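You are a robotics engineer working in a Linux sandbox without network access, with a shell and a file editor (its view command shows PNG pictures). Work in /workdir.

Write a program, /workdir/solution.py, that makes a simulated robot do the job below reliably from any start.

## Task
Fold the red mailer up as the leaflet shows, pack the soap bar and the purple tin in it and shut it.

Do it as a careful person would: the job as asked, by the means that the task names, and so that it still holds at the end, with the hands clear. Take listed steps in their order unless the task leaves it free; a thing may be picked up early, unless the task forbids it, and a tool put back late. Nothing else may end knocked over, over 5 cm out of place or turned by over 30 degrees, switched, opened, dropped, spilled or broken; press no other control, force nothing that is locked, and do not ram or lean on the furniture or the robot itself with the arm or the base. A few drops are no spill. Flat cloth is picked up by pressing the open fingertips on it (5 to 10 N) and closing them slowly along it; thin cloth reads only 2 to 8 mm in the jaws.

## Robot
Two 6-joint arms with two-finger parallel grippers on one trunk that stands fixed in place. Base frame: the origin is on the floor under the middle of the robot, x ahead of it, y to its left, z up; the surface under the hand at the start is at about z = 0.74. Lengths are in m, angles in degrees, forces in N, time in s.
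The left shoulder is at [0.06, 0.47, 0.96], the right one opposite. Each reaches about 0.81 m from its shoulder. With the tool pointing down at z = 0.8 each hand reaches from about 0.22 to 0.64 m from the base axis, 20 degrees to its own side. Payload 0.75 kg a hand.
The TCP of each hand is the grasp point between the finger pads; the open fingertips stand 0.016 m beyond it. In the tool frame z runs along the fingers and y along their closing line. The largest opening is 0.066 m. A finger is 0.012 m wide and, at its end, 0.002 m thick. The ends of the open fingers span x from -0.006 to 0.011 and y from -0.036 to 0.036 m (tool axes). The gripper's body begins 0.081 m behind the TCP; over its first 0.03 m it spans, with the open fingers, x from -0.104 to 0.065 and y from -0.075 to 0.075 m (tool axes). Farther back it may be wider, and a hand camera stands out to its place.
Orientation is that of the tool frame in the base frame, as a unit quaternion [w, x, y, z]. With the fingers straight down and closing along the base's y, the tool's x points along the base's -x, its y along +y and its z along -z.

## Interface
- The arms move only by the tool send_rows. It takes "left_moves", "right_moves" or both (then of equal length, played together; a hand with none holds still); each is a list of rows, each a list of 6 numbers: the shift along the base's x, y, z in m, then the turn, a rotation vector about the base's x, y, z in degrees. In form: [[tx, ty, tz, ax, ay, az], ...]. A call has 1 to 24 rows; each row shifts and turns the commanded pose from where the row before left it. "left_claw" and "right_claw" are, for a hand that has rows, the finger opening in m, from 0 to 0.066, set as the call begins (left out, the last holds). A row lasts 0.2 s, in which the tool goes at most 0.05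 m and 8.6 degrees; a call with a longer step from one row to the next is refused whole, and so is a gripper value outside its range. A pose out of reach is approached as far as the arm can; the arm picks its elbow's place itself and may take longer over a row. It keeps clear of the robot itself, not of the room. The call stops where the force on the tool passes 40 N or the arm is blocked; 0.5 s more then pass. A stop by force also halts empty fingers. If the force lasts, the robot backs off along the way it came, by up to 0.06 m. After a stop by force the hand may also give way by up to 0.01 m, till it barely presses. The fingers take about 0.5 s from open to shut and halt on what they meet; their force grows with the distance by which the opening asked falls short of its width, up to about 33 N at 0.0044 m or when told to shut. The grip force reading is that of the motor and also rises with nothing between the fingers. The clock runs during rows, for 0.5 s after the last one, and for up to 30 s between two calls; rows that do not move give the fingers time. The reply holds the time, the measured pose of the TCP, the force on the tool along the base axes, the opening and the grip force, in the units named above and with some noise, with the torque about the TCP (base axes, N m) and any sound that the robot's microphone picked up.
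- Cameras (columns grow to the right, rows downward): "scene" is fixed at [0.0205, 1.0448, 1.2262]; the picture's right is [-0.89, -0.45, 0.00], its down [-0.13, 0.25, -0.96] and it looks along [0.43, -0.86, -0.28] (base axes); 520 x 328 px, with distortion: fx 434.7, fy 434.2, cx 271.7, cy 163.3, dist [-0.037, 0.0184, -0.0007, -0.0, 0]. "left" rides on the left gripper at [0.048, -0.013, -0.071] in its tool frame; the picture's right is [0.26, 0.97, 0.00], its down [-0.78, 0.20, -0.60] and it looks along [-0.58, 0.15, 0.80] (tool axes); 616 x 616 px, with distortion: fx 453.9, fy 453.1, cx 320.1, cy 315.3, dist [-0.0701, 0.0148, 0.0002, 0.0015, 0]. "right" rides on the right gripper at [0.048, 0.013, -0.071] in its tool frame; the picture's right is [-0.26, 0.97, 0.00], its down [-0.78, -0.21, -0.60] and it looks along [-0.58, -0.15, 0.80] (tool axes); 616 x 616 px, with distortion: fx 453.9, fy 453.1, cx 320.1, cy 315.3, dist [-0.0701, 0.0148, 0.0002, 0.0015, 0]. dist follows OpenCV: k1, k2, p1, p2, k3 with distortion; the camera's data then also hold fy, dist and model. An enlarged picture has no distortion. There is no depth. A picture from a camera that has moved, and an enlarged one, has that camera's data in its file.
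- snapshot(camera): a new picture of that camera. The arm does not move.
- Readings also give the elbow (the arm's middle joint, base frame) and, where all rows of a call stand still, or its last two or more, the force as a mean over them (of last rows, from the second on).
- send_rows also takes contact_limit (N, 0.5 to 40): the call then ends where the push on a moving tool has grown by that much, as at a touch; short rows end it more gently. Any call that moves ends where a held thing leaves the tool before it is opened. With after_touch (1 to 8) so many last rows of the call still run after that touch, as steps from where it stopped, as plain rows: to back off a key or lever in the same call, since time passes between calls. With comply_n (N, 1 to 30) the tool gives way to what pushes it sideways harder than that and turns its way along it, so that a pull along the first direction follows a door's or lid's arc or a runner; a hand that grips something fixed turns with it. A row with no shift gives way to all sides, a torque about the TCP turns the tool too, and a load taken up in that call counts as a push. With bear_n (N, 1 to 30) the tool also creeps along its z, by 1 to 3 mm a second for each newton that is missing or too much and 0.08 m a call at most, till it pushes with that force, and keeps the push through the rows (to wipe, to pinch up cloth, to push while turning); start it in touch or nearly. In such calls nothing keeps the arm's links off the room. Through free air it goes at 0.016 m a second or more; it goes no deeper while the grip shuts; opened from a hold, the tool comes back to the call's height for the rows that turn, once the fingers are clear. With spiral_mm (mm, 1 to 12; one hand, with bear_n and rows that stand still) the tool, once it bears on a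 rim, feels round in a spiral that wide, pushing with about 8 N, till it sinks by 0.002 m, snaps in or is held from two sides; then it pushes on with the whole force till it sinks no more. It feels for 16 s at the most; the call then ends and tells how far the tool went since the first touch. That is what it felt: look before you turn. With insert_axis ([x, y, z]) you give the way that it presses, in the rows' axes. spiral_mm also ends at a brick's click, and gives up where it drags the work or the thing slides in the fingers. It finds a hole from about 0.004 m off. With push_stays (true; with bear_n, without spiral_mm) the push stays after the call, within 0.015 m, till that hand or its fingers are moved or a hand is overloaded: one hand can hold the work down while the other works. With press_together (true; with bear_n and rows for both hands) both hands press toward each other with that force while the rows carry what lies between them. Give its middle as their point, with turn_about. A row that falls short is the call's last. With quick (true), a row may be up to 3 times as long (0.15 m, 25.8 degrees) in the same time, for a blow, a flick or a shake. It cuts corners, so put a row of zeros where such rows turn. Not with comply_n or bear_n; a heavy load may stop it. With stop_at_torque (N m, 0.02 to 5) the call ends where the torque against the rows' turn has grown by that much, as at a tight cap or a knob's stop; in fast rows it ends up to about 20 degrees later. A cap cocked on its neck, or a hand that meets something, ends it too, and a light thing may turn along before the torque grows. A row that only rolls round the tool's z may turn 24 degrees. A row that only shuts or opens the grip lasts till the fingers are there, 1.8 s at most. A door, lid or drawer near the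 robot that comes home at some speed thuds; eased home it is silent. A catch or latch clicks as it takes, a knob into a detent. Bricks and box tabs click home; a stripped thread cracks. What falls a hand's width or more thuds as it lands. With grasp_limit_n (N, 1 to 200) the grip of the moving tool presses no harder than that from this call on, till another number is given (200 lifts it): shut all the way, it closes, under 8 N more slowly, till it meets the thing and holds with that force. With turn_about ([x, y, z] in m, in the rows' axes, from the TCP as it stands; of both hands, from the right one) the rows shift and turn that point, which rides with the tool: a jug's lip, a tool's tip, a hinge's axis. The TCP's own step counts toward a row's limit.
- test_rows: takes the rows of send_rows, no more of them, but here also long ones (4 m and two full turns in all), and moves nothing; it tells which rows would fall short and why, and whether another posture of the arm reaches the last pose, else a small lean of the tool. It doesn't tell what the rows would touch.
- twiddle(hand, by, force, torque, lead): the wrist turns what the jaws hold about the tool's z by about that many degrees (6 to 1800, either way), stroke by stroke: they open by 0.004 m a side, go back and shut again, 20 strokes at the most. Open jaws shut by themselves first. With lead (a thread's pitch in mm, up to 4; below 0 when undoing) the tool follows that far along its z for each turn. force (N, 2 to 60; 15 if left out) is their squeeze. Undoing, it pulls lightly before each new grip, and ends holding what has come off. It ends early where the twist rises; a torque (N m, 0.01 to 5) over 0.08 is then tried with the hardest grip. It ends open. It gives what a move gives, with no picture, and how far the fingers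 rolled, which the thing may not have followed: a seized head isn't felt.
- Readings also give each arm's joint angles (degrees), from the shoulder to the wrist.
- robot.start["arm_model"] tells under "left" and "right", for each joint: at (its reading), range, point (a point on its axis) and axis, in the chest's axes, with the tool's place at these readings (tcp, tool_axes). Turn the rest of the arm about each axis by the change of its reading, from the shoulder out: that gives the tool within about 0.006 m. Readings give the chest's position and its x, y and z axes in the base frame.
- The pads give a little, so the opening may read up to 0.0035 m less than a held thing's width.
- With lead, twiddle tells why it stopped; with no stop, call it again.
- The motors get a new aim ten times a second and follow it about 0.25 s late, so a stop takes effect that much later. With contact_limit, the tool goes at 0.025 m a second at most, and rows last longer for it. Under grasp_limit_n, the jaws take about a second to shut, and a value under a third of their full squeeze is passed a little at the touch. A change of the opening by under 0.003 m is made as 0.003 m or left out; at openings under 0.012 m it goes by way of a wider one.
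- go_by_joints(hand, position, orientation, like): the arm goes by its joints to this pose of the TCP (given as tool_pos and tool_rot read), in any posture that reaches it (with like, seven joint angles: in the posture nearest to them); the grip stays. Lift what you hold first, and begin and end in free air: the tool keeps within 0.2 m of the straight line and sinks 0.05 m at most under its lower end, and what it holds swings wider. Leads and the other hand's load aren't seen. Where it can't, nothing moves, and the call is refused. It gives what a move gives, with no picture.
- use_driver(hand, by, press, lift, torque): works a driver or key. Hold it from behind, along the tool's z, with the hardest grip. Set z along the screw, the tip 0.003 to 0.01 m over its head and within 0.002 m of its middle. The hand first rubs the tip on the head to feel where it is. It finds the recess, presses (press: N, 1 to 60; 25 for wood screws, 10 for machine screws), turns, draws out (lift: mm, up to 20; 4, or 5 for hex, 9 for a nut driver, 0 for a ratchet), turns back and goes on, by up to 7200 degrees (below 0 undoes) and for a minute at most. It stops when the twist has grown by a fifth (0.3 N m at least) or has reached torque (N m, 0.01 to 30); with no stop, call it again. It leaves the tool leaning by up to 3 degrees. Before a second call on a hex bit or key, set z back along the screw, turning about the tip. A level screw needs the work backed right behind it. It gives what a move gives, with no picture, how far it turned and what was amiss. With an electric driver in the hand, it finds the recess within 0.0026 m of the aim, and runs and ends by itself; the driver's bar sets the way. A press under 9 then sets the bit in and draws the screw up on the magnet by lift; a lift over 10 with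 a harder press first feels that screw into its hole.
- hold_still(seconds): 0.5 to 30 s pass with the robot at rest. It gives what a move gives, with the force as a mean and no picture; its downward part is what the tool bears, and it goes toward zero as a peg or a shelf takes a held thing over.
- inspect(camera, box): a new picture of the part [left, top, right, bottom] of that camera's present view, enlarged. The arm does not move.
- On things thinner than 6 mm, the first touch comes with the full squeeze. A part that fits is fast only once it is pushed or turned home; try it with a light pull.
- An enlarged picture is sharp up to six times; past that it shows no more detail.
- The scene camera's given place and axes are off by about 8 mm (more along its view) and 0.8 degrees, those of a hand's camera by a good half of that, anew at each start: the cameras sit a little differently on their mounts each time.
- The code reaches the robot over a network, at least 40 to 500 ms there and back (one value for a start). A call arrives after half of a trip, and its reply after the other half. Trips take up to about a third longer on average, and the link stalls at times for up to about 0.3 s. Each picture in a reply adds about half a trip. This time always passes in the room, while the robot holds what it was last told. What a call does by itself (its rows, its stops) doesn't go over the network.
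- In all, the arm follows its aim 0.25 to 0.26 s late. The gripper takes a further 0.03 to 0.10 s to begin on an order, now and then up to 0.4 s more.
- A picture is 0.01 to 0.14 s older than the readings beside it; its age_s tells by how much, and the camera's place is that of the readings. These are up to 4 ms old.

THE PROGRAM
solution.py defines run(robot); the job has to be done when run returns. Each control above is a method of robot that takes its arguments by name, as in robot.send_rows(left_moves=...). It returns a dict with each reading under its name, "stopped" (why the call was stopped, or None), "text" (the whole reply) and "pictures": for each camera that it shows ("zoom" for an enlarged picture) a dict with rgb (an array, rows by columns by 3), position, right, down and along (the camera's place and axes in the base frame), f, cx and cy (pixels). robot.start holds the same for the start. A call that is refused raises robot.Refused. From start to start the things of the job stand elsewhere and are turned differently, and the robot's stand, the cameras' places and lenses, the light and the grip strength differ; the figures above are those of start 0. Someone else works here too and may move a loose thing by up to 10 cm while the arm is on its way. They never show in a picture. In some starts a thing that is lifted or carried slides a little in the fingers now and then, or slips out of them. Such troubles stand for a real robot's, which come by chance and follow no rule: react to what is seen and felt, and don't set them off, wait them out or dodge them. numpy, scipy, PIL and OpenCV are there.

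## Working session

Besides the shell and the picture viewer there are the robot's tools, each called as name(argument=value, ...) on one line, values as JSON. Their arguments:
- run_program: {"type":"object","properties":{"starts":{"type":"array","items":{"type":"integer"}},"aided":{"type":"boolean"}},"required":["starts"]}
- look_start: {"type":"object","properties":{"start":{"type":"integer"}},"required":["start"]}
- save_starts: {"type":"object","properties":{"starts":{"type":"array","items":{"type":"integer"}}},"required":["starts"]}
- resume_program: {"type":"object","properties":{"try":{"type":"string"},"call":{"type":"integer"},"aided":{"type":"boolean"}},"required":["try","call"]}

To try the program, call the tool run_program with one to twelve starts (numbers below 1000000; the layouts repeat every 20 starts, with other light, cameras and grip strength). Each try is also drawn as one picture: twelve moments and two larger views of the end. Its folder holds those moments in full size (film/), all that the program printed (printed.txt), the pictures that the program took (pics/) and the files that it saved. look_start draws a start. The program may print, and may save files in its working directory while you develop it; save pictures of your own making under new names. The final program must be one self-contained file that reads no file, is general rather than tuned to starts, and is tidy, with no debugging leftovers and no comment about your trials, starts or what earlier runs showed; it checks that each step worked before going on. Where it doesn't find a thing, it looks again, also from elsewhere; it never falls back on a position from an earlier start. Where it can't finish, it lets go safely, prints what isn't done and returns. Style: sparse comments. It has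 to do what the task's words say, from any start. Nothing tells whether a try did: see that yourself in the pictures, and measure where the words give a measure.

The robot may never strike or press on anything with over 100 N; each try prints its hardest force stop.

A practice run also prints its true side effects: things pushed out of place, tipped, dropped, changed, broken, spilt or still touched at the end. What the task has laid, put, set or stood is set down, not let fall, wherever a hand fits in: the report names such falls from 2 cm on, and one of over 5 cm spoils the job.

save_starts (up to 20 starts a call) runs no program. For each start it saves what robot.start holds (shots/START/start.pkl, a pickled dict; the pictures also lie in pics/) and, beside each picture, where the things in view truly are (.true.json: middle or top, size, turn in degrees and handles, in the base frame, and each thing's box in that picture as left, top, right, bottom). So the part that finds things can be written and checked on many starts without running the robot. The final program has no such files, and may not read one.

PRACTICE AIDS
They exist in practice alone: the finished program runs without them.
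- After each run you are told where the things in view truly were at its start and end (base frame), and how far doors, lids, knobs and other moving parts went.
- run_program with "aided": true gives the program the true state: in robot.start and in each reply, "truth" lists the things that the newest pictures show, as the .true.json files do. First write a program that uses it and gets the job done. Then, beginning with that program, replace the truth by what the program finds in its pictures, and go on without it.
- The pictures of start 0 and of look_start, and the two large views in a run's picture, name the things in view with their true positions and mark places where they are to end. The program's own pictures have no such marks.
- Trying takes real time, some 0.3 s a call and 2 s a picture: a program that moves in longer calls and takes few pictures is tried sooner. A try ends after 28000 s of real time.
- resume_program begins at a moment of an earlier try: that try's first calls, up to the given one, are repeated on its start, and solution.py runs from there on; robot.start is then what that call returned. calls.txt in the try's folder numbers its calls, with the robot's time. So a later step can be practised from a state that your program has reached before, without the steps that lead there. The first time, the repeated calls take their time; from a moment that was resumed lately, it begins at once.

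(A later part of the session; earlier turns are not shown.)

```bash
cd /workdir && cat dev/base.py dev/hand.py dev/box.py dev/dbg.py dev/rec.py; cat dev/res.sh dev/mk.sh dev/lg.sh
```

```text
import re

import numpy as np
import cv2
from scipy.spatial.transform import Rotation as Rot

SIDES = ('left', 'right')


def unit(v):
    v = np.asarray(v, float)
    return v / np.linalg.norm(v)


def rot(axis, deg):
    return Rot.from_rotvec(unit(axis) * np.radians(deg)).as_matrix()


def rotvec(R):
    return Rot.from_matrix(R).as_rotvec()


def from_rotvec(v):
    return Rot.from_rotvec(v).as_matrix()


def pose(R=None, p=(0, 0, 0)):
    T = np.eye(4)
    if R is not None:
        T[:3, :3] = R
    T[:3, 3] = p
    return T


def inv(T):
    return pose(T[:3, :3].T, -T[:3, :3].T @ T[:3, 3])


def apply(T, pts):
    return np.asarray(pts, float) @ T[:3, :3].T + T[:3, 3]


def about(point, axis, deg):
    R = rot(axis, deg)
    return pose(R, np.asarray(point, float) - R @ np.asarray(point, float))


def flat_pose(x, y, yaw, z=0.0):
    return pose(rot((0, 0, 1), yaw), (x, y, z))


def yaw_of(T):
    return np.degrees(np.arctan2(T[1, 0], T[0, 0]))


def wrap(deg):
    return (deg + 180.0) % 360.0 - 180.0


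def aim(along, look):
    """Tool axes with z along `along` and the camera looking toward `look`."""
    z = unit(along)
    x = -np.asarray(look, float)
    x = unit(x - z * (x @ z))
    return np.column_stack([x, np.cross(z, x), z])


def heading(deg):
    return np.array([np.cos(np.radians(deg)), np.sin(np.radians(deg)), 0.0])


def leaning(toward, tilt):
    return heading(toward) * np.sin(np.radians(tilt)) - np.array([0, 0, np.cos(np.radians(tilt))])


def read_pose(reply, side):
    w, x, y, z = reply[side + '_tool_rot']
    return pose(Rot.from_quat([x, y, z, w]).as_matrix(), reply[side + '_tool_pos'])


class Chain:
    def __init__(self, start, side):
        m = start['arm_model'][side]
        keep = [i for i, a in enumerate(m['axis']) if np.linalg.norm(a) > 0.5]
        self.keep = keep
        chest = pose(np.array(start['chest axes']).T, start['chest position'])
        self.at = np.array(m['at'])[keep]
        self.range = np.array(m['range'])[keep]
        self.point = apply(chest, np.array(m['point'])[keep])
        self.axis = np.array([unit(chest[:3, :3] @ m['axis'][i]) for i in keep])
        self.home = chest @ pose(Rot.from_matrix(np.array(m['tool_axes']).T).as_matrix(), m['tcp'])

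    def frames(self, q):
        T = np.eye(4)
        pts, axes = [], []
        for p, a, d in zip(self.point, self.axis, np.asarray(q) - self.at):
            pts.append(apply(T, p))
            axes.append(T[:3, :3] @ a)
            T = T @ about(p, a, d)
        return T @ self.home, np.array(pts), np.array(axes)

    def jacobian(self, q):
        T, pts, axes = self.frames(q)
        return T, np.vstack([np.cross(axes, T[:3, 3] - pts).T, axes.T])

    def solve(self, goal, q):
        q = np.array(q, float)
        for _ in range(60):
            T, J = self.jacobian(q)
            e = np.r_[goal[:3, 3] - T[:3, 3], rotvec(goal[:3, :3] @ T[:3, :3].T)]
            if np.abs(e).max() < 1e-4:
                break
            d = J.T @ np.linalg.solve(J @ J.T + 1e-5 * np.eye(6), e)
            q = np.clip(q + np.degrees(d) * min(1, 0.3 / np.abs(d).max()), *self.range.T)
        return q, np.abs(e).max()


PLAY = np.radians([0.16, 0.5, 0.45, 0.2, 0.25, 0.18])
STIFFNESS = np.array([170.0, 270.0, 450.0, 70.0, 280.0, 50.0])
TIP = np.array([0.0025, 0.0, 0.016])


def blend(A, B, t):
    return pose(from_rotvec(rotvec(B[:3, :3] @ A[:3, :3].T) * t) @ A[:3, :3], A[:3, 3] + (B[:3, 3] - A[:3, 3]) * t)


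def gap(A, B):
    return np.r_[B[:3, 3] - A[:3, 3], rotvec(B[:3, :3] @ A[:3, :3].T)]


def shifted(T, d):
    return pose(T[:3, :3], T[:3, 3] + d)


def at_tip(R, p, y=0.0):
    """Pose of the TCP that puts the fingertip lying `y` along the closing line at `p`."""
    return pose(R, np.asarray(p, float) - R @ (TIP + (0, y, 0)))


class Hand:
    """One arm: its calibration, and the command that makes its soft joints reach a wanted pose."""

    def __init__(self, start, side):
        self.side = side
        self.sign = 1 if side == 'left' else -1
        self.chain = Chain(start, side)
        self.offset = np.zeros(6)
        # What the joints fall short by: a fixed shift, joint biases, droop under the arm's weight, and play.
        self.sag = np.r_[np.zeros(12), np.radians([0, 2.3, 0.3, 2, 1.5, 0]), np.ones(6)]
        self.sag_cov = np.diag(np.r_[np.zeros(6), np.radians([0.3] * 6 + [0, 0.7, 0.7, 1.5, 1.5, 0]), [0.3] * 6] ** 2)
        self.opening = start[side + '_width']
        self.take(start)
        self.resume()

    def take(self, reply):
        s = self.side
        self.read = read_pose(reply, s)
        self.q = self.chain.solve(self.read, np.array(reply[s + '_joint angles'])[self.chain.keep])[0]
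        self.force = np.array(reply.get(s + '_mean force', reply[s + '_contact_force']))
        self.width = reply[s + '_width']

    def pose(self):
        return self.chain.frames(self.q + self.offset)[0]

    def tip(self, y=0.0):
        return apply(self.pose(), TIP + (0, y, 0))

    def miss(self, y=0.0):
        return self.tip(y) - apply(self.goal, TIP + (0, y, 0))

    def posture(self, T):
        """Joint angles for a pose, with the wrist unflipped and clear of its stops."""
        wrist = T[:3, 3] - 0.205 * T[:3, 2] - self.chain.point[0]
        tries = [self.chain.solve(T, [-np.degrees(np.arctan2(wrist[1], wrist[0])), 30, 70, 0, 70, roll]) for roll in (0, -120, 120)]
        return min(tries, key=lambda t: t[1] * 1000 + abs(t[0][3]) / 90 + abs(t[0][5]) / 400)[0]

    def route(self, poses):
        """Straight lines for the fingertip, with the wrist turning the way that its stops allow."""
        path, A, p = [], self.goal, self.q_goal + self.offset
        for B in poses:
            q = self.posture(B)
            n = int(np.abs(q - p).max() / 15) + 1
            for t in np.arange(1, n) / n:
                path.append(at_tip(self.chain.frames(p + (q - p) * t)[0][:3, :3], apply(A, TIP) * (1 - t) + apply(B, TIP) * t))
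            path.append(B)
            A, p = B, q
        return path

    def loaded(self):
        return np.linalg.norm(self.force) > 10

    def catch_up(self, y=0.0, way=None, gain=0.8):
        """Lead the command by what the fingertip lags, in all directions or along `way`."""
        lag = -self.miss(y)
        self.trim = self.trim + gain * (lag if way is None else way * (lag @ way))
        self.trim /= max(1.0, np.linalg.norm(self.trim) / 0.02)

    def sag_map(self, T, J):
        shift = np.eye(6)
        shift[3:, 3:] = T[:3, :3]
        play = PLAY + np.radians([0, 1.45, 0, 0, 0, 0]) * np.abs(J[2])
        return np.hstack([shift, J, -J * J[2], -J * play * self.sense])

    def learn(self):
        T, J = self.chain.jacobian(self.q)
        M = self.sag_map(T, J)
        self.sag_cov[6:12, 6:12] += np.eye(6) * np.radians(0.07) ** 2
        S = M @ self.sag_cov @ M.T + J @ J.T * np.radians(0.2) ** 2 + np.eye(6) * 1e-8
        G = self.sag_cov @ M.T @ np.linalg.inv(S)
        self.sag += G @ (gap(self.command, T) - M @ self.sag)
        self.sag_cov -= G @ M @ self.sag_cov

    def led(self, T, lead):
        return pose(from_rotvec(lead[3:]) @ T[:3, :3], T[:3, 3] + lead[:3])

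    def resume(self):
        """At the start and after a stopped call the command is not known, only where the hand is."""
        self.goal, self.q_goal, self.q_led = self.pose(), self.q.copy(), self.q.copy()
        self.sense, self.push, self.trim = np.zeros(6), np.zeros(3), np.zeros(3)
        T, J = self.chain.jacobian(self.q)
        self.command = self.led(T, -self.sag_map(T, J) @ self.sag)
        self.sag_cov[:6, :6] += np.diag(np.r_[[0.005] * 3, np.radians([1.5] * 3)] ** 2)

    def row(self, goal, push):
        q, miss = self.chain.solve(goal, self.q_goal + self.offset)
        if miss > 0.003:
            raise Trouble('the %s hand cannot reach %s' % (self.side, np.round(goal[:3, 3], 3)))
        q -= self.offset
        T, J = self.chain.jacobian(q)
        strain = J.T @ np.r_[push, np.cross(T[:3, :3] @ TIP, push)] / STIFFNESS
        q_led = q + np.degrees(strain)
        self.sense = np.clip(self.sense + (q_led - self.q_led) / 0.15, -1, 1)
        self.goal, self.q_goal, self.q_led, self.push = goal, q, q_led, push
        step = gap(self.command, self.led(shifted(T, self.trim), J @ strain - self.sag_map(T, J) @ self.sag))
        step /= max(1.0, np.linalg.norm(step[:3]) / 0.049, np.degrees(np.linalg.norm(step[3:])) / 8.5)
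        self.command = self.led(self.command, step)
        return [float(x) for x in np.r_[step[:3], np.degrees(step[3:])]]


class Trouble(Exception):
    pass


class Stopped(Trouble):
    pass


class Arms:
    def __init__(self, robot):
        self.robot = robot
        self.left, self.right = (Hand(robot.start, s) for s in SIDES)
        self.hands = (self.left, self.right)
        self.clicks = 0

    def move(self, paths, speed=0.15, grip=None, push=None, rest=0, free=False, **extra):
        """Play lists of poses, one list for each hand; the push goes over to `push` on the way."""
        grip, push = grip or {}, push or {}
        for h in paths if free else ():
            h.trim = np.zeros(3)
        paths = {h: [h.goal] + (p if isinstance(p, list) else [p]) for h, p in paths.items()}
        for h in list(grip) + list(push):
            paths.setdefault(h, [h.goal, h.goal])
        marks = {}
        for h, p in paths.items():
            d = [gap(a, b) for a, b in zip(p, p[1:])]
            marks[h] = np.cumsum([0] + [max(np.linalg.norm(x[:3]) / (0.2 * speed), np.degrees(np.linalg.norm(x[3:])) / 6, 1e-6) for x in d])
        n = int(np.ceil(max([m[-1] for m in marks.values()] + [np.linalg.norm(push[h] - h.push) / 3 for h in push] + [1])))
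        plan = {}
        for h, p in paths.items():
            first, last = h.push, np.array(push.get(h, h.push), float)
            plan[h] = []
            for t in list(np.arange(1, n + 1) / n) + [1.0] * rest:
                s = np.interp(t * marks[h][-1], marks[h], np.arange(len(p)))
                i = min(int(s), len(p) - 2)
                plan[h].append((blend(p[i], p[i + 1], s - i), first + (last - first) * t))
        for h, w in grip.items():
            h.opening = w
        self.play(plan, dict({h.side + '_claw': float(w) for h, w in grip.items()}, **extra))
        if free:
            for h in paths:
                if not h.loaded():
                    h.learn()

    def play(self, plan, extra):
        """Send (pose, push) steps. Springy card in the jaws can end a call early; then go on from there."""
        for _ in range(40):
            rows = {h.side + '_moves': [h.row(*step) for step in steps[:24]] for h, steps in plan.items()}
            self.take(self.robot.send_rows(**rows, **extra))
            why = self.reply['stopped'] or next((key for key in self.reply if 'out of reach' in key), None)
            done, extra = 24, {}
            if why:
                kept = {h: (h.goal, h.push, h.trim) for h in self.hands}
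                for h in self.hands:
                    h.resume()
                if 'left the tool' not in why:
                    raise Stopped(why)
                done = int(re.search(r'row (\d+)', why).group(1)) - 1
                length = max(len(steps) for steps in plan.values())
                for h, (goal, push, h.trim) in kept.items():
                    plan.setdefault(h, [(goal, push)] * length)
                    extra[h.side + '_claw'] = float(h.opening)
            plan = {h: steps[done:] for h, steps in plan.items() if steps[done:]}
            if not plan:
                return
        raise Stopped('the move is stopped again and again')

    def wait(self, seconds):
        self.take(self.robot.hold_still(seconds=seconds))

    def take(self, reply):
        self.reply = reply
        self.clicks += 'click' in reply['text']
        for h in self.hands:
            h.take(reply)

    def settle(self, hands, within=0.0012, tries=3):
        for _ in range(tries):
            off = [h for h in hands if np.linalg.norm(h.miss()) > within and not h.loaded()]
            if not off:
                return
            for h in off:
                h.q_led = h.q.copy()
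            self.move({h: h.goal for h in off}, rest=1, free=True)


# Mailer, in mm on the flat blank: u toward the lid, v to the left, origin in the middle of the floor.
BOARD = 3.0
HINGES = {'front': ('floor', (-54, 0), (0, 1, 0)), 'back': ('floor', (54, 0), (0, -1, 0)),
          'lid': ('back', (109, 0), (0, -1, 0)), 'tuck': ('lid', (213.5, 0), (0, -1, 0))}
for _side, _s in (('left ', 1), ('right ', -1)):
    for _name, _parent, _v in (('front ear', 'front', 84.8), ('back ear', 'back', 84.8), ('outer', 'floor', 88.3),
                               ('top', _side + 'outer', 143.4), ('inner', _side + 'top', 150), ('wing', 'lid', 76.9)):
        HINGES[_side + _name] = (_parent, (0, _s * _v), (_s, 0, 0))


def hinge_turn(name, deg):
    _, (u, v), axis = HINGES[name]
    return about(np.array([u, v, BOARD / 2]) / 1000, axis, deg)


class Mailer:
    def __init__(self, place):
        self.place = place
        self.angle = dict.fromkeys(HINGES, 0.0)

    def frame(self, panel='floor', angles=None):
        if panel == 'floor':
            return self.place
        return self.frame(HINGES[panel][0], angles) @ hinge_turn(panel, (angles or {}).get(panel, self.angle[panel]))

    def at(self, u, v, w, panel='floor', angles=None):
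        return apply(self.frame(panel, angles), np.array([u, v, w]) / 1000)

    def way(self, u, v, w):
        return self.place[:3, :3] @ np.array([u, v, w], float)

    def tool(self, toward, tilt, look):
        return self.place[:3, :3] @ aim(leaning(toward, tilt), heading(look))


import pickle, os
np.set_printoptions(suppress=True, linewidth=200, precision=1)
LOGF = open('log.txt', 'w')
def log(*a):
    print('%d:' % REC.n, *a, file=LOGF, flush=True)
TRUE = {'front wall': 'front', 'back wall': 'back', 'lid': 'lid', 'tuck flap': 'tuck'}
SHORT = {'front': 'F', 'back': 'B', 'lid': 'lid', 'tuck': 'tuck'}
for s_, c_ in (('left ', 'l'), ('right ', 'r')):
    for a_, b_, d_ in (('front ear', 'front ear', 'Fe'), ('back ear', 'back ear', 'Be'), ('outer wall', 'outer', 'O'), ('wall top', 'top', 'T'), ('inner wall', 'inner', 'I'), ('lid wing', 'wing', 'W')):
        TRUE[s_ + a_] = s_ + b_; SHORT[s_ + b_] = c_ + d_
def truth(reply):
    T = {t['name']: t for t in reply['truth']}
    ang = {TRUE[n[11:]]: t['now'] for n, t in T.items() if n[11:] in TRUE}
    if 'red mailer' not in T: return None, ang, None, T
    m = T['red mailer']
    P, Q = [(0, 0)], [m['centre'][:2]]
    for n, p in (('front wall', (-54, 0)), ('back wall', (54, 0)), ('left outer wall', (0, 88.3)), ('right outer wall', (0, -88.3))):
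        if 'red mailer ' + n in T: P.append(p); Q.append(T['red mailer ' + n]['pivot'][:2])
    P, Q = np.array(P) / 1000, np.array(Q); p, q = P - P.mean(0), Q - Q.mean(0)
    yaw = m['yaw'] + 90
    if len(P) > 3: yaw = yaw + np.clip(wrap(np.degrees(np.arctan2((p[:, 0] * q[:, 1] - p[:, 1] * q[:, 0]).sum(), (p * q).sum())) - yaw), -.45, .45)
    c = Q.mean(0) - rot((0, 0, 1), yaw)[:2, :2] @ P.mean(0)
    return flat_pose(c[0], c[1], yaw, 0.74), ang, m, T
def sv(a, n=1):
    return '(' + ' '.join('%.*f' % (n, x) for x in a) + ')'
def show(job, tag, hands=None):
    s = str(tag); arms = job.arms; B = job.box.place
    for h in hands or [h for h in arms.hands if h.tip()[2] < 0.9]:
        p = apply(inv(B), h.tip()); g = apply(inv(B), apply(h.goal, TIP))
        s += ' | %s %s e%s F%s w%.1f' % (h.side[0], sv(p * 1000, 0), sv((p - g) * 1000, 0), sv(h.force, 0), h.width * 1000)
    r = arms.reply
    extra = [l for l in r['text'].split('\n') if not any(l.startswith(k) for k in ('time', 'left_', 'right_', 'chest', 'left joints', 'right joints', 'stops so far'))]
    log(s, extra or '', r['stopped'] or '')
def state(job, cams=('scene',), take=False):
    A = {}; B = m = None
    for c in cams:
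        b, ang, mm, T = truth(job.robot.snapshot(camera=c)); A.update(ang)
        if b is not None and B is None: B, m = b, mm
    s = ''
    if B is not None:
        d = inv(job.box.place) @ B
        s = 'box %s %.1f moved %s %.1f tilt %d' % (sv(m['centre'], 3), yaw_of(B), sv(d[:2, 3] * 1000, 0), yaw_of(d), m['tilt'])
        if take: job.box.place = B
    job.seen = dict(getattr(job, 'seen', {}), **A)
    if take: job.box.angle.update(job.seen)
    log('     ', s, ' '.join('%s=%.0f' % (v, A[k]) for k, v in SHORT.items() if k in A and abs(A[k]) > 1.5), '?' + ','.join(v for k, v in SHORT.items() if k not in A))
    return B, A
def zoom(job, p=(0, 0, 50), r=0.17):
    p = job.box.at(*p)
    v = View(job.robot.start['pictures']['scene'])
    c = v.project(np.array(p)); d = r * v.K[0, 0] / np.linalg.norm(v.T[:3, 3] - p)
    box = [max(0, c[0] - d), max(0, c[1] - d * .7), min(519, c[0] + d), min(327, c[1] + d * .7)]
    return job.robot.inspect(camera='scene', box=[int(x) for x in box])
DRY = False
def note(job, tag, pic=False, **expect):
    """dev: log the state; in a dry run, check clearances with the expected angles"""
    if DRY: return job.arms.check(tag, expect, pic)
    show(job, tag); state(job)
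    if pic: zoom(job)
def near(job, tag, hand, y=0.0, pic=False, **expect):
    if DRY: return job.arms.check(tag, expect, pic)
    B = job.box.place; p = apply(inv(B), hand.tip(y)); g = apply(inv(B), apply(hand.goal, TIP + (0, y, 0)))
    b, A, m, T = truth(job.robot.snapshot(camera='scene')); d = inv(B) @ b if b is not None else np.eye(4)
    r = job.arms.reply
    extra = [l for l in r['text'].split('\n') if not any(l.startswith(k) for k in ('time', 'left_', 'right_', 'chest', 'left joints', 'right joints', 'stops so far'))]
    log(tag, hand.side[0], sv(p * 1000), 'goal', sv(g * 1000, 0), 'F', sv(B[:3, :3].T @ hand.force, 0), 'w%.0f' % (hand.width * 1000), 'box', sv(d[:2, 3] * 1000, 0), '%.1f' % yaw_of(d), 'tilt %d' % m['tilt'] if m and m['tilt'] > 1 else '', ' '.join('%s=%.0f' % (v, A[k]) for k, v in SHORT.items() if k in A and abs(A[k]) > 1.5), extra or '', r['stopped'] or '')
    if pic: zoom(job)

def stages(job, todo):
    """dev: run the stages, saving a checkpoint after each; on a resume go on from the checkpoint"""
    first = 0
    if not DRY and REC.saved:
        first, hands, box, more = REC.saved
        for h, d in zip(job.arms.hands, hands): h.__dict__.update(d)
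        job.box.__dict__.update(box); job.__dict__.update(more); job.arms.reply = dict(text='', stopped=None)
    for i, f in enumerate(todo):
        if i < first: continue
        f()
        if not DRY:
            more = {k: v for k, v in job.__dict__.items() if k not in ('robot', 'arms', 'left', 'right', 'box', 'eyes')}
            pickle.dump((i + 1, [{k: v for k, v in h.__dict__.items() if k != 'chain'} for h in job.arms.hands], job.box.__dict__, more), open('ck%d.pkl' % REC.n, 'wb'))
            log('==== checkpoint after stage', i)


class Recorder:
    def __init__(self, robot):
        import shutil
        self.robot, self.Refused, self.n, self.upto = robot, robot.Refused, 0, 0
        self.start, self.saved = robot.start, None
        if 'arm_model' not in robot.start or robot.start['time'] > 0.5:
            folder, upto = open('/workdir/dev/resume.txt').read().split()
            self.upto = int(upto); self.tape = open('/workdir/runs/%s/tape.pkl' % folder, 'rb')
            self.start = pickle.load(self.tape)
            path = '/workdir/runs/%s/ck%s.pkl' % (folder, upto)
            if os.path.exists(path): self.saved = pickle.load(open(path, 'rb')); self.n = self.upto
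        self.out = open('tape.pkl', 'wb'); pickle.dump(self.start, self.out)
    def __getattr__(self, name):
        def call(**k):
            if name == 'test_rows': return self.robot.test_rows(**k)
            self.n += 1
            if self.n <= self.upto:
                was, r = pickle.load(self.tape)
                assert was == name, (self.n, was, name)
                if self.n == self.upto: log('---- resumed at', self.n)
            else:
                r = dict(getattr(self.robot, name)(**k))
            pickle.dump((name, r), self.out); self.out.flush()
            return r
        return call
_run = run
def run(robot):
    global REC
    REC = Recorder(robot)
    _run(REC)
#!/bin/bash
# res.sh RUN CALL: build and set the resume point
cd /workdir; echo "$(basename runs/$1_*) $2" > dev/resume.txt; dev/mk.sh dev/job.py dev/x1.py; cat dev/resume.txt
#!/bin/bash
cd /workdir; cat dev/base.py dev/cam.py dev/hand.py dev/box.py dev/dbg.py "$@" dev/rec.py > solution.py; python3 -m py_compile solution.py
#!/bin/bash
# lg.sh FROM TO: compact log of the last run between call numbers
cd /workdir; R=${3:-$(ls -d runs/* | tail -1)}; awk -F: -v a=${1:-0} -v b=${2:-99999} '$1>=a && $1<=b' $R/log.txt | grep -v ': go' | sed 's/ ?.*//; s/ goal / g/; s/^\([0-9]*\):       box ([^)]*)/\1: box/; s/ tilt 0//; s/ box (-\?0 -\?0) -\?0\.[0-4]//; s/  */ /g' | cut -c1-${W:-190}; grep -A22 Traceback $R/printed.txt | tail -2
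```

```bash
cd /workdir && cat dev/fast.py dev/o10.py dev/dry.py dev/geom.py; cat dev/cam.py
```

```text
import os; os.environ['OMP_NUM_THREADS'] = os.environ['OPENBLAS_NUM_THREADS'] = '1'
# fast clearance scoring + optimiser, everything in the box frame (mm) with the box at CANON
exec(open('/workdir/dev/geom.py').read())
from functools import lru_cache
CANON = flat_pose(0.37, 0, 0, 0.74)
def solid(V, step=6.0):
    h = ConvexHull(V); eq = np.unique(np.round(h.equations, 3), axis=0); P = [V[h.vertices]]; seen = set()
    for i, s in enumerate(h.simplices):
        for k, nb in enumerate(h.neighbors[i]):
            e = tuple(sorted(np.delete(s, k)))
            if e in seen or h.equations[i, :3] @ h.equations[nb, :3] > .995: continue
            seen.add(e); a, b = V[list(e)]; n = int(np.linalg.norm(b - a) / step) + 1
            P.append(a + (b - a) * (np.arange(1, n) / n)[:, None])
    return np.vstack(P), eq
class Cloud:
    def __init__(s, parts):
        s.names = list(parts); s.P = np.vstack([p for p, e in parts.values()]); s.E = np.vstack([e for p, e in parts.values()])
        s.pi = np.cumsum([0] + [len(p) for p, e in parts.values()])[:-1]; s.ei = np.cumsum([0] + [len(e) for p, e in parts.values()])[:-1]
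@lru_cache(200)
def hand_cloud(w):
    G = {k: v * 1000 for k, v in gripper(w / 1000).items()}; parts = {}
    for k, V in G.items():
        if k[0] != 'f': parts[k] = solid(V, 9); continue
        sg = 1 if '+' in k else -1; h = w / 2
        cut = lambda z: boxpts((-4 - (16.5 - z) * .323, 9 + (16.5 - z) * .301), (sg * (h + (16.5 - z) * .086), sg * (h + 2.5 + (16.5 - z) * .441)), (z,))
        parts['t' + k[1]] = solid(np.vstack([cut(16.5), cut(4)]), 4); parts['m' + k[1]] = solid(np.vstack([cut(4), cut(-15)]), 5)
        parts['f' + k[1]] = solid(np.vstack([cut(-15), V[V[:, 2] < -20]]), 7)
    return Cloud(parts)
NEED = dict(t=0, m=2, f=5)
FLAT = {k: solid(V * 1000, 7) for k, V in box_parts(np.eye(4), {}).items() if k[1:] not in ('t1', 't2')}
def moved(sol, T):
    P, E = sol; n = E[:, :3] @ T[:3, :3].T
    return P @ T[:3, :3].T + T[:3, 3], np.c_[n, E[:, 3] - n @ T[:3, 3]]
def mm(T): return pose(T[:3, :3], T[:3, 3] * 1000)
@lru_cache(400)
def _box(items):
    F = panel_frames(dict(items)); return Cloud({k: moved(s, mm(F[k])) for k, s in FLAT.items()})
def box_cloud(a): return _box(tuple(sorted((k, round(v)) for k, v in a.items())))
def table(A, TA, B, TB=np.eye(4)):
    """part-by-part separation, A placed at TA and B at TB"""
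    D = inv(TB) @ TA; Di = inv(D)
    d1 = np.minimum.reduceat(np.maximum.reduceat(apply(D, A.P).astype('f4') @ B.E[:, :3].T.astype('f4') + B.E[:, 3].astype('f4'), B.ei, 1), A.pi, 0)
    d2 = np.minimum.reduceat(np.maximum.reduceat(apply(Di, B.P).astype('f4') @ A.E[:, :3].T.astype('f4') + A.E[:, 3].astype('f4'), A.ei, 1), B.pi, 0)
    return np.minimum(d1, d2.T)
_pts = CH['left'].frames(np.zeros(6))[1]
_c = CH['left']; _T, _p, _a = _c.frames(_c.at); _W = _T[:3, 3] - .205 * _T[:3, 2]
_perp = lambda v: v - _a[1] * (v @ _a[1]); L1, L2 = np.linalg.norm(_perp(_p[2] - _p[1])) * 1000, np.linalg.norm(_perp(_W - _p[2])) * 1000
Q2MAX = _c.range[1, 1]; Q2OFF = np.degrees(np.arccos(unit(_perp(_p[2] - _p[1]))[2])) - _c.at[1]
def arm(side, T, place=None):
    """wrist centre, elbow, reach margin, q5, q6 for a pose in the box frame"""
    S = apply(inv(CANON if place is None else place), (0.06, 0.47 if side == 'left' else -0.47, 0.96)) * 1000; W = T[:3, 3] - 205 * T[:3, 2]; d = np.linalg.norm(W - S); e = (W - S) / d
    up = unit(np.array([0, 0, 1.]) - e * e[2]); x = np.clip((d * d + L1 * L1 - L2 * L2) / (2 * d), -L1, L1); E = S + e * x + up * np.sqrt(L1 * L1 - x * x)
    f = unit(W - E); n = unit(np.cross((0, 0, 1), e)); c = np.cross(f, T[:3, 2]); q5 = np.degrees(np.arctan2(np.linalg.norm(c), f @ T[:3, 2])); c = unit(c)
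    q4 = np.degrees(np.arctan2(np.cross(n, c) @ f, n @ c)); q6 = np.degrees(np.arctan2(np.cross(c, T[:3, 1]) @ T[:3, 2], c @ T[:3, 1]))
    return W, E, L1 + L2 - d, q4, q5, q6
def tool(toward, tilt, look): return aim(leaning(toward, tilt), heading(look))
def tip_at(R, p, y=0.0): return pose(R, np.asarray(p, float) - R @ (TIP * 1000 + (0, y, 0)))
def on(panel, u, v, w, a): return apply(mm(panel_frames(a)[panel]), (u, v, w))
PLAT = Cloud({'plat': solid(boxpts((-600, 165 - 370), (-400, 400), (-100, 110)), 60)})
def terms(a, hands, touch={}, extra=None):
    """margins in mm; touch[side] = {panel: parts that may touch it}"""
    out = []; B = box_cloud(a); A = {}
    for side, (T, w) in hands.items():
        H = hand_cloud(int(round(w))); c = side[0]; D = table(H, T, B) - np.array([NEED.get(n[0], 8) if len(n) == 2 else 8 for n in H.names])[:, None]
        for j, pn in enumerate(B.names):
            free = touch.get(side, {}).get(pn, '')
            for i, n in enumerate(H.names):
                if len(n) == 2 and (n[0] in free.split() or n in free.split()): D[i, j] = 99
        i, j = np.unravel_index(D.argmin(), D.shape); out.append((D[i, j], c + ' ' + H.names[i] + '-' + B.names[j]))
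        P = apply(T, H.P); z = np.minimum.reduceat(P[:, 2], H.pi) - [{'t': -99, 'm': -99, 'f': 3}[n[0]] if len(n) == 2 else 10 for n in H.names]; out.append((z.min(), c + ' table'))
        Pw = apply(mm(CANON), P); out.append((np.maximum(Pw[:, 0] - 165, Pw[:, 2] - 850).min() - 12, c + ' plat'))
        W, E, reach, q4, q5, q6 = A[side] = arm(side, T)
        S = apply(inv(CANON), (0.06, 0.47 if side == 'left' else -0.47, 0.96)) * 1000; out.append((Q2MAX - 6 - np.degrees(np.arccos(unit(E - S)[2])) + Q2OFF, c + ' q2'))
        out += [((reach - 25) * .5, c + ' reach'), (q5 - 18, c + ' q5'), (112 - q5, c + ' q5max'), ((165 - abs(q6)) * .5, c + ' q6'), ((120 - abs(q4)) * .5, c + ' q4')]
        balls = W + np.outer((0, .2, .4), E - W); d = np.maximum.reduceat(balls @ B.E[:, :3].T + B.E[:, 3], B.ei, 1); out.append((d.min() - 55, c + ' wrist-box'))
        if extra is not None: out.append((table(H, T, extra).min() - 5, c + ' extra'))
    if len(hands) == 2:
        (T1, w1), (T2, w2) = hands['left'], hands['right']; H1, H2 = hand_cloud(int(round(w1))), hand_cloud(int(round(w2))); D = table(H1, T1, H2, T2)
        i, j = np.unravel_index(D.argmin(), D.shape); out.append((D[i, j] - 15, 'hands %s-%s' % (H1.names[i], H2.names[j])))
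        for (s1, H, T), s2 in ((('left', H1, T1), 'right'), (('right', H2, T2), 'left')):
            W, E = A[s2][:2]; balls = W + np.outer((0, .2, .4), E - W); P = np.vstack([apply(T, H.P[::3])])
            out.append((np.linalg.norm(P[:, None] - balls, axis=2).min() - 60, 'wrist-hand'))
        out.append((np.linalg.norm(A['left'][0] - A['right'][0]) - 115, 'wrists'))
    return out
def placed(p):
    p = dict(p); CANON[:] = flat_pose(p.pop('x', 370) / 1000, p.pop('y', 0) / 1000, p.pop('yaw', 0), .74); return p
def worst(stage, p):
    T = []
    for k, st in enumerate(stage(**placed(p))):
        T += [(v, n, k) for v, n in (terms(*st) if isinstance(st[0], dict) else [st])]
    return sorted(T)
def optimise(stage, seeds=1, n=350, show=True, **spec):
    """spec: name=(start, sigma[, low, high]) or a fixed number"""
    keys = [k for k, v in spec.items() if isinstance(v, tuple)]; fixed = {k: v for k, v in spec.items() if k not in keys}
    x0 = np.array([spec[k][0] for k in keys], float); sg = np.array([spec[k][1] for k in keys], float)
    lo = np.array([spec[k][2] if len(spec[k]) > 2 else -1e9 for k in keys]); hi = np.array([spec[k][3] if len(spec[k]) > 2 else 1e9 for k in keys])
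    def f(x):
        v = np.array([t[0] for t in worst(stage, dict(fixed, **dict(zip(keys, x))))]); return v[0] - 2.5 * np.log(np.exp(-(v - v[0]) / 2.5).sum())
    best = []
    for seed in range(seeds):
        rng = np.random.default_rng(seed); x = np.clip(x0 + (rng.normal(size=len(x0)) * sg if seed else 0), lo, hi); fx = f(x); s = .5
        for _ in range(n if keys else 0):
            y = np.clip(x + s * sg * rng.normal(size=len(x)) * (rng.random(len(x)) < max(.35, 2 / len(x))), lo, hi); fy = f(y)
            if fy > fx: x, fx, s = y, fy, min(1, s * 1.3)
            else: s = max(.08, s * .95)
        p = dict(fixed, **dict(zip(keys, np.round(x).astype(int).tolist()))); best.append((fx, p))
        seen = {}; [seen.setdefault(n, '%.0f %s@%d' % (v, n, k)) for v, n, k in worst(stage, p)]
        if show: print(stage.__name__, '%.1f' % fx, ' '.join('%s=%s' % kv for kv in p.items()), '|', '; '.join(list(seen.values())[:5]), flush=True)
    return max(best, key=lambda b: b[0])[1]
def picture(stage, p, ks, views=((-.7, -.5, .45), (0, -1, .02), (-1, 0, .02), (0, 0, 1)), span=.5):
    S = [s for s in stage(**placed(p)) if isinstance(s[0], dict)]; I = []
    for k in ks: I += scene(CANON, S[k][0], {s: (CANON @ pose(T[:3, :3], T[:3, 3] / 1000), w / 1000) for s, (T, w) in S[k][1].items()}, str(k), size=(380, 290), span=span, views=views)
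    save(I, len(views))
def holder(u, v, to, tilt, look):
    R = tool(to, tilt, look); return tip_at(R, (u, v, 3 + 6.5 * abs(R[2, 0]) + 2.5 * abs(R[2, 1]))), 0
def keyed(keys, t):
    return tool(*[np.interp(t, [k[0] for k in keys], [k[i] for k in keys]) for i in (1, 2, 3)])
def fy(R, way, w=66): return np.sign(R[:, 1] @ way) * w / 2
HOLD = {k: 't m' for k in ('floor', 'lO', 'rO')}
exec(open('/workdir/dev/fast.py').read())
def wing_tool(A, c, s, skew, flip):
    Fw = panel_frames(A)[c + 'W'][:3, :3]
    return Fw @ rot((0, 0, 1), skew) @ aim((0, -s, 0), (flip, 0, 0))
def carry(u, skew, w0, w1, w2, flip, hu, hv, to, tilt, k):
    for B, W in ((8, w0), (35, (w0 + w1) / 2), (65, w1), (100, w2), (58, 0)):
        A = dict(F=85, B=B, rW=W)
        R = wing_tool(A, 'r', -1, skew, flip)
        T = tip_at(R, on('rW', u, -98, 1.5, A)), (30 if B == 58 else 3)
        yield A, dict(left=holder(hu, hv, to, tilt, k), right=T), dict(left=HOLD, right={'rW': 't m f'})
    A = dict(F=85, rW=26); R = wing_tool(dict(rW=w0), 'r', -1, skew, flip)
    yield A, dict(left=holder(hu, hv, to, tilt, k), right=(tip_at(R, (u, -100, 6), fy(R, np.array([0, 0, -1.]))), 66)), dict(left=HOLD, right={'rW': 't m f'})
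P = dict(x=372, y=-3, yaw=-4)
for flip in (1, -1):
  p = optimise(carry, 1, 250, u=(165, 5, 158, 180), skew=(0, 10, -35, 35), w0=(35, 4, 30, 42), w1=(10, 8, -10, 35), w2=-20, flip=flip, hu=(-13, 5), hv=(18, 10), to=(-51, 10), tilt=(20, 5), k=(177, 15), **P)
  if flip > 0: picture(carry, p, (5, 0, 3))
# dry run: python3 dev/dry.py files... ; checks reach and clearances between notes
import sys, os, types
exec(open('/workdir/dev/geom.py').read())
os.chdir('/tmp')
for f in ['dev/box.py', 'dev/dbg.py'] + [a for a in sys.argv[1:] if a.endswith('.py')]: exec(open('/workdir/' + f).read())
ONLY = [a for a in sys.argv[1:] if not a.endswith('.py') and not a.isdigit()]; FROM = max([int(a) for a in sys.argv[1:] if a.isdigit()] + [0]); STAGE = 0
DRY = True; Job.press = lambda *a, **k: None; Hand.catch_up = lambda *a, **k: None; IMG = []
LONG = {v: k for k, v in SHORT.items()}
def log(*a): pass
def state(*a, **k): pass
def zoom(*a, **k): pass
def show(*a, **k): pass
def stages(job, todo):
    global STAGE
    for STAGE, f in enumerate(todo): f()
class Arms:
    _c = 0
    @property
    def clicks(self):
        Arms._c += 1; return Arms._c
    def __init__(self, robot):
        self.robot = robot
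        self.left, self.right = (Hand(robot.start, s) for s in SIDES); self.hands = (self.left, self.right); self.trace = []; self.was = {}; self.reply = {}
    def move(self, paths, speed=0.15, grip=None, push=None, rest=0, free=False, **k):
        paths = {h: [h.goal] + (p if isinstance(p, list) else [p]) for h, p in paths.items()}
        for h, w in (grip or {}).items(): h.opening = h.width = w
        marks = {h: np.cumsum([0] + [max(np.linalg.norm(gap(a, b)[:3]) / .015, np.degrees(np.linalg.norm(gap(a, b)[3:])) / 6, 1e-6) for a, b in zip(p, p[1:])]) for h, p in paths.items()}
        n = int(np.ceil(max([m[-1] for m in marks.values()] + [1])))
        for t in np.arange(1, n + 1) / n:
            for h, p in paths.items():
                s = np.interp(t * marks[h][-1], marks[h], np.arange(len(p))); i = min(int(s), len(p) - 2)
                h.goal = blend(p[i], p[i + 1], s - i)
                q, h.short = h.chain.solve(h.goal, h.q_goal + h.offset); h.dq = np.abs(q - h.offset - h.q_goal).max(); h.q = h.q_goal = q - h.offset
            self.trace.append({h.side: (h.goal, h.opening, h.q + h.offset, getattr(h, 'short', 0), getattr(h, 'dq', 0), h in paths) for h in self.hands})
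        return True
    def settle(self, *a, **k): pass
    def wait(self, *a, **k): pass
    def take(self, *a): pass
    def check(self, tag, expect, pic):
        box = JOB.box; now = {SHORT[k]: v for k, v in box.angle.items()}; now.update(self.was); end = dict(now, **expect)
        tr, self.trace = self.trace, []; self.was.update(expect)
        for k, v in expect.items(): box.angle[LONG[k]] = v
        if not tr or STAGE < FROM or (ONLY and not any(str(tag).startswith(o) for o in ONLY)): return
        worst = {}
        def low(k, c):
            if k not in worst or c[0] < worst[k][0]: worst[k] = c
        for i, st in enumerate(tr):
            t = (i + 1) / len(tr); a = {k: now[k] + (end[k] - now[k]) * t for k in now}; bp = box_parts(box.place, a); P = {}
            for s, (T, w, q, miss, dq, moved) in st.items():
                P[s] = hand_parts(T, w, s, q)[0]; c = s[0]
                low(c + ' box', clear(P[s], bp, skip=lambda x, y: (y == 'floor' or (y[1:] == 'O' and a[y] == 0)) and x[:2] in ('f+', 'f-'), far=.03) + ('%.1f' % t,))
                z, k = min((v[:, 2].min() - .74, k) for k, v in P[s].items() if k[:2] not in ('f+', 'f-')); low(c + ' table', (min(z, .03), k, '', '%.1f' % t))
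                low(c + ' plat', clear(P[s], {'p': boxpts((-.2, .165), (-.38, .38), (.6, .85))}, far=.03) + ('%.1f' % t,))
                if miss > .001: low(c + ' MISS', (-miss, '', '', '%.1f' % t))
                if abs(q[4]) < 15: low(c + ' q5', (abs(q[4]) / 1000, '', '', '%.1f' % t))
                if dq > 15: low(c + ' dq', (-dq / 1000, '', '', '%.1f' % t))
                m = np.minimum(q - CH[s].range[:, 0], CH[s].range[:, 1] - q); m[2] -= 15
                if m.min() < 6: low(c + ' lim', (m.min() / 1000, 'q%d' % (m.argmin() + 1), '', '%.1f' % t))
            low('hands', clear(P['left'], P['right'], far=.03) + ('%.1f' % t,))
        print('%-16s' % str(tag), '; '.join('%s %.0f %s-%s@%s' % (k, c[0] * 1000, c[1], c[2], c[3]) for k, c in worst.items() if c[0] < .0299), '| q', *[np.round(st[s][2]).astype(int).tolist() for s in SIDES if st[s][5]])
        if pic: IMG.extend(scene(box.place, end, {s: st[s][:2] for s in SIDES}, str(tag), size=(400, 300), span=.55, views=VIEWS))
VIEWS = ((-.7, -.5, .45), (0, -1, .02), (-1, 0, .02), (0, 0, 1))
robot = types.SimpleNamespace(start=START, hold_still=lambda **k: None)
run(robot)
if IMG: save(IMG, len(VIEWS))
# offline geometry: hands, arms, box; clearance and drawing
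import sys, pickle, numpy as np, cv2
from scipy.spatial import ConvexHull
exec(open('/workdir/dev/base.py').read()); exec(open('/workdir/dev/cam.py').read()); exec(open('/workdir/dev/hand.py').read())
np.set_printoptions(suppress=True, linewidth=200, precision=1)
START = pickle.load(open('/workdir/shots/1/start.pkl', 'rb'))
CH = {s: Chain(START, s) for s in SIDES}
def boxpts(x, y, z): return np.array([(a, b, c) for a in x for b in y for c in z], float)
def cyl(p, q, r, n=8):
    p, q = np.array(p, float), np.array(q, float); d = unit(q - p); a = unit(np.cross(d, [0.3, 0.5, 0.8])); b = np.cross(d, a)
    ring = np.array([np.cos(t) * a + np.sin(t) * b for t in np.arange(n) * 2 * np.pi / n]) * r
    return np.vstack([p + ring, q + ring])
def gripper(w):
    h = w * 500
    P = {}
    for s in (1, -1):
        P['f%+d' % s] = np.vstack([boxpts((-4, 9), (s * h, s * (h + 2.5)), (16.5,)), boxpts((-19, 23), (s * (h + 4), s * (h + 23)), (-30,)), boxpts((-25, 28), (s * (h + 6), s * (h + 27)), (-52, -72))])
    P['rail'] = boxpts((-37, 33), (-75, 75), (-72, -100))
    P['motor'] = cyl((0, 0, -97), (0, 0, -175), 33)
    P['block'] = np.vstack([boxpts((-60, -110), (-22, 22), (-90, -137)), boxpts((-30,), (-15, 15), (-100, -120))])
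    P['cam'] = boxpts((33, 65), (-28, 28), (-68, -95))
    return {k: v / 1000 for k, v in P.items()}
def hand_parts(T, w, side=None, q=None):
    P = {k: apply(T, v) for k, v in gripper(w).items()}
    if side:
        q, miss = CH[side].solve(T, q if q is not None else seed(side, T))
        _, pts, ax = CH[side].frames(q)
        P['wrist'] = cyl(pts[4] - ax[4] * .035, pts[4] + ax[4] * .035, .035)
        P['fore'] = cyl(pts[3] - (pts[4] - pts[3]) * 1.3, pts[4], .033)
        P['upper'] = cyl(pts[1], pts[2], .035)
        return P, q, miss
    return P
def seed(side, T):
    c = CH[side]; w = T[:3, 3] - .205 * T[:3, 2]
    best = None
    for q6 in (-90, 0, 90):
        q = np.array([-np.degrees(np.arctan2(w[1] - c.point[0][1], w[0] - c.point[0][0])), 30, 70, 0, 70, q6])
        q, m = c.solve(T, q)
        sc = m * 1000 + abs(q[3]) / 90 + abs(q[5]) / 400
        if best is None or sc < best[0]: best = (sc, q)
    return best[1]
HALF = dict(
 floor=[(-54, -88.3), (54, -88.3), (54, 88.3), (-54, 88.3)],
 F=[(-108.5, -84.8), (-54, -84.8), (-54, 84.8), (-108.5, 84.8)], B=[(54, -84.8), (109, -84.8), (109, 84.8), (54, 84.8)],
 lid=[(109, -76.9), (213.5, -76.9), (213.5, 76.9), (109, 76.9)],
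 tuck=[(213.5, -71.5), (241, -71.5), (251, -69), (258, -62), (261, -52), (261, 52), (258, 62), (251, 69), (241, 71.5), (213.5, 71.5)],
 Fe=[(-106.8, 84.8), (-105, 110), (-91, 135), (-60, 135), (-56, 131), (-56, 84.8)], Be=[(106.8, 84.8), (105, 110), (91, 135), (60, 135), (56, 131), (56, 84.8)],
 O=[(-54.3, 88.3), (-54.3, 143.4), (54.3, 143.4), (54.3, 88.3)], T=[(-50.5, 143.4), (-50.3, 150), (50.3, 150), (50.5, 143.4)],
 I=[(-50.3, 150), (-48, 202.5), (48, 202.5), (50.3, 150)], t1=[(19, 202.5), (21, 205.5), (36, 205.5), (38, 202.5)], t2=[(-19, 202.5), (-21, 205.5), (-36, 205.5), (-38, 202.5)],
 W=[(111, 76.9), (114, 88), (122, 100), (137, 112), (154, 122), (190, 122), (205, 76.9)])
def panel_frames(a):
    g = lambda k: a.get(k, 0)
    def H(p, ax, d): return about(np.array([p[0], p[1], 1.5]) / 1000, ax, d)
    T = {'floor': np.eye(4), 'F': H((-54, 0), (0, 1, 0), g('F')), 'B': H((54, 0), (0, -1, 0), g('B'))}
    T['lid'] = T['B'] @ H((109, 0), (0, -1, 0), g('lid')); T['tuck'] = T['lid'] @ H((213.5, 0), (0, -1, 0), g('tuck'))
    for c, s in (('l', 1), ('r', -1)):
        for k, par, v in (('Fe', 'F', 84.8), ('Be', 'B', 84.8), ('O', 'floor', 88.3), ('T', c + 'O', 143.4), ('I', c + 'T', 150), ('W', 'lid', 76.9)):
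            T[c + k] = T[par] @ H((0, s * v), (s, 0, 0), g(c + k))
        T[c + 't1'] = T[c + 't2'] = T[c + 'I']
    return T
def box_parts(B, a):
    P = {}
    for k, T in panel_frames(a).items():
        o = np.array(HALF[k] if k in HALF else HALF[k[1:]], float)
        if k not in HALF and k[0] == 'r': o = o * (1, -1)
        P[k] = apply(B @ T, np.vstack([np.c_[o, np.full(len(o), z)] for z in (0, 3)]) / 1000)
    return P
def cdist(A, B, it=40):
    """distance of two convex hulls (Frank-Wolfe on the difference); negative: rough depth"""
    d = A.mean(0) - B.mean(0)
    from scipy.optimize import nnls
    D = (A[:, None] - B[None]).reshape(-1, 3)
    try: eq = ConvexHull(D).equations
    except Exception: eq = ConvexHull(D, qhull_options='QJ').equations
    m = eq[:, 3].max()
    if m <= 0: return m
    x, _ = nnls(np.vstack([D.T, np.ones(len(D)) * 10]), [0, 0, 0, 10])
    return np.linalg.norm(D.T @ x)
def clear(P, Q, skip=lambda a, b: False, far=.04):
    best = (far, '', '')
    for a, A in P.items():
        for b, Bq in Q.items():
            if skip(a, b): continue
            lo = np.maximum(A.min(0) - Bq.max(0), Bq.min(0) - A.max(0)).max()
            if lo > max(best[0], 0): continue
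            d = cdist(A, Bq)
            if d < best[0]: best = (d, a, b)
    return best
def draw(groups, eye, at, size=(600, 450), f=None, label=''):
    eye, at = np.array(eye, float), np.array(at, float); z = unit(at - eye); x = unit(np.cross(z, (0, 0, 1)) if abs(z[2]) < .999 else np.array([0, -1., 0])); y = np.cross(z, x)
    f = f or size[0] * np.linalg.norm(at - eye) / .55
    img = np.full((size[1], size[0], 3), (200, 170, 140), np.uint8); Z = np.zeros((size[1], size[0]))
    gx, gy = np.meshgrid(np.arange(size[0]), np.arange(size[1]))
    for parts, col in groups:
        for V in parts.values():
            h = ConvexHull(V); C = (V - eye) @ np.array([x, y, z]).T; px = C[:, :2] / C[:, 2:] * f + np.array(size) / 2
            for s, e in zip(h.simplices, h.equations):
                if e[:3] @ eye + e[3] < 0 or C[s, 2].min() < .02: continue
                lo = np.clip(px[s].min(0).astype(int), 0, size); hi = np.clip(px[s].max(0).astype(int) + 2, 0, size)
                if (hi <= lo).any(): continue
                m = np.zeros((hi[1] - lo[1], hi[0] - lo[0]), np.uint8); cv2.fillConvexPoly(m, np.round((px[s] - lo) * 16).astype(np.int32), 1, shift=4)
                n = np.array([x, y, z]) @ e[:3]; d = n @ C[s[0]]
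                sl = (slice(lo[1], hi[1]), slice(lo[0], hi[0]))
                iz = np.clip((n[0] * (gx[sl] - size[0] / 2) / f + n[1] * (gy[sl] - size[1] / 2) / f + n[2]) / d, 1 / C[s, 2].max(), 1 / C[s, 2].min())
                k = (m > 0) & (iz > Z[sl]); Z[sl][k] = iz[k]
                img[sl][k] = np.array(col) * (.55 + .45 * e[:3] @ unit([-.3, -.5, .8]))
    cv2.putText(img, label, (5, 18), 0, .5, (0, 0, 0), 1)
    return img
def scene(B, a, hands, label='', views=((-.6, -.5, .45), (0, -1, .02)), at=None, size=(600, 450), span=.55):
    G = [(box_parts(B, a), (70, 80, 240))]
    for s, (T, w) in hands.items(): G.append((hand_parts(T, w, s)[0], (90, 160, 90) if s == 'left' else (170, 110, 90)))
    at = apply(B, (0, 0, .07)) if at is None else at
    return [draw(G, at + B[:3, :3] @ unit(v) * 1.5, at, size, size[0] * 1.5 / span, label) for v in views]
def save(imgs, n=2, path='/workdir/pics/a.png'):
    imgs = list(imgs) + [imgs[0] * 0] * (-len(imgs) % n)
    cv2.imwrite(path, np.vstack([np.hstack(imgs[i:i + n]) for i in range(0, len(imgs), n)]))
def report(B, a, hands):
    P = {s: hand_parts(T, w, s) for s, (T, w) in hands.items()}; bp = box_parts(B, a); out = ''
    fm = lambda c: '%.0f %s-%s' % (c[0] * 1000, c[1], c[2])
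    for s, (p, q, miss) in P.items():
        out += '%s q%s miss%.0f table %.0f box %s | ' % (s[0], np.round(q).astype(int), miss * 1000, min(v[:, 2].min() for k, v in p.items() if k[0:2] not in ('f+', 'f-')) * 1000 - 740, fm(clear(p, bp)))
    if len(P) == 2: out += 'hands ' + fm(clear(P['left'][0], P['right'][0]))
    return out


class View:
    def __init__(self, pic):
        self.rgb = pic['rgb']
        self.K = np.array([[pic['f'], 0, pic['cx']], [0, pic.get('fy', pic['f']), pic['cy']], [0, 0, 1.0]])
        self.dist = np.zeros(5) if pic.get('dist') is None else np.array(pic['dist'], float)
        axes = np.column_stack([pic['right'], pic['down'], pic['along']])
        self.read = pose(Rot.from_matrix(axes).as_matrix(), pic['position'])
        self.T = self.read.copy()

    def pixels(self, local):
        z = np.maximum(local[..., 2], 1e-3)
        x, y = np.clip(local[..., 0] / z, -1.3, 1.3), np.clip(local[..., 1] / z, -1.3, 1.3)
        k1, k2, p1, p2, k3 = self.dist
        r2 = x * x + y * y
        g = 1 + r2 * (k1 + r2 * (k2 + r2 * k3))
        u = x * g + 2 * p1 * x * y + p2 * (r2 + 2 * x * x)
        v = y * g + p1 * (r2 + 2 * y * y) + 2 * p2 * x * y
        return np.stack([u * self.K[0, 0] + self.K[0, 2], v * self.K[1, 1] + self.K[1, 2]], -1)

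    def project(self, pts, T=None):
        return self.pixels(apply(inv(self.T if T is None else T), pts))

    def rays(self, px):
        n = cv2.undistortPoints(np.asarray(px, float).reshape(-1, 1, 2), self.K, self.dist).reshape(-1, 2)
        return np.column_stack([n, np.ones(len(n))])

    def on_level(self, px, z):
        d = self.rays(px) @ self.T[:3, :3].T
        return self.T[:3, 3] + d * ((z - self.T[2, 3]) / np.minimum(d[:, 2], -1e-3))[:, None]

    def from_above(self, img, frame, span, step, z):
        gx, gy = np.meshgrid(np.arange(span[0], span[1], step), np.arange(span[2], span[3], step))
        px = self.project(apply(frame, np.stack([gx, gy, np.full_like(gx, z)], -1))).astype(np.float32)
        return cv2.remap(img, px[..., 0], px[..., 1], cv2.INTER_LINEAR)
```

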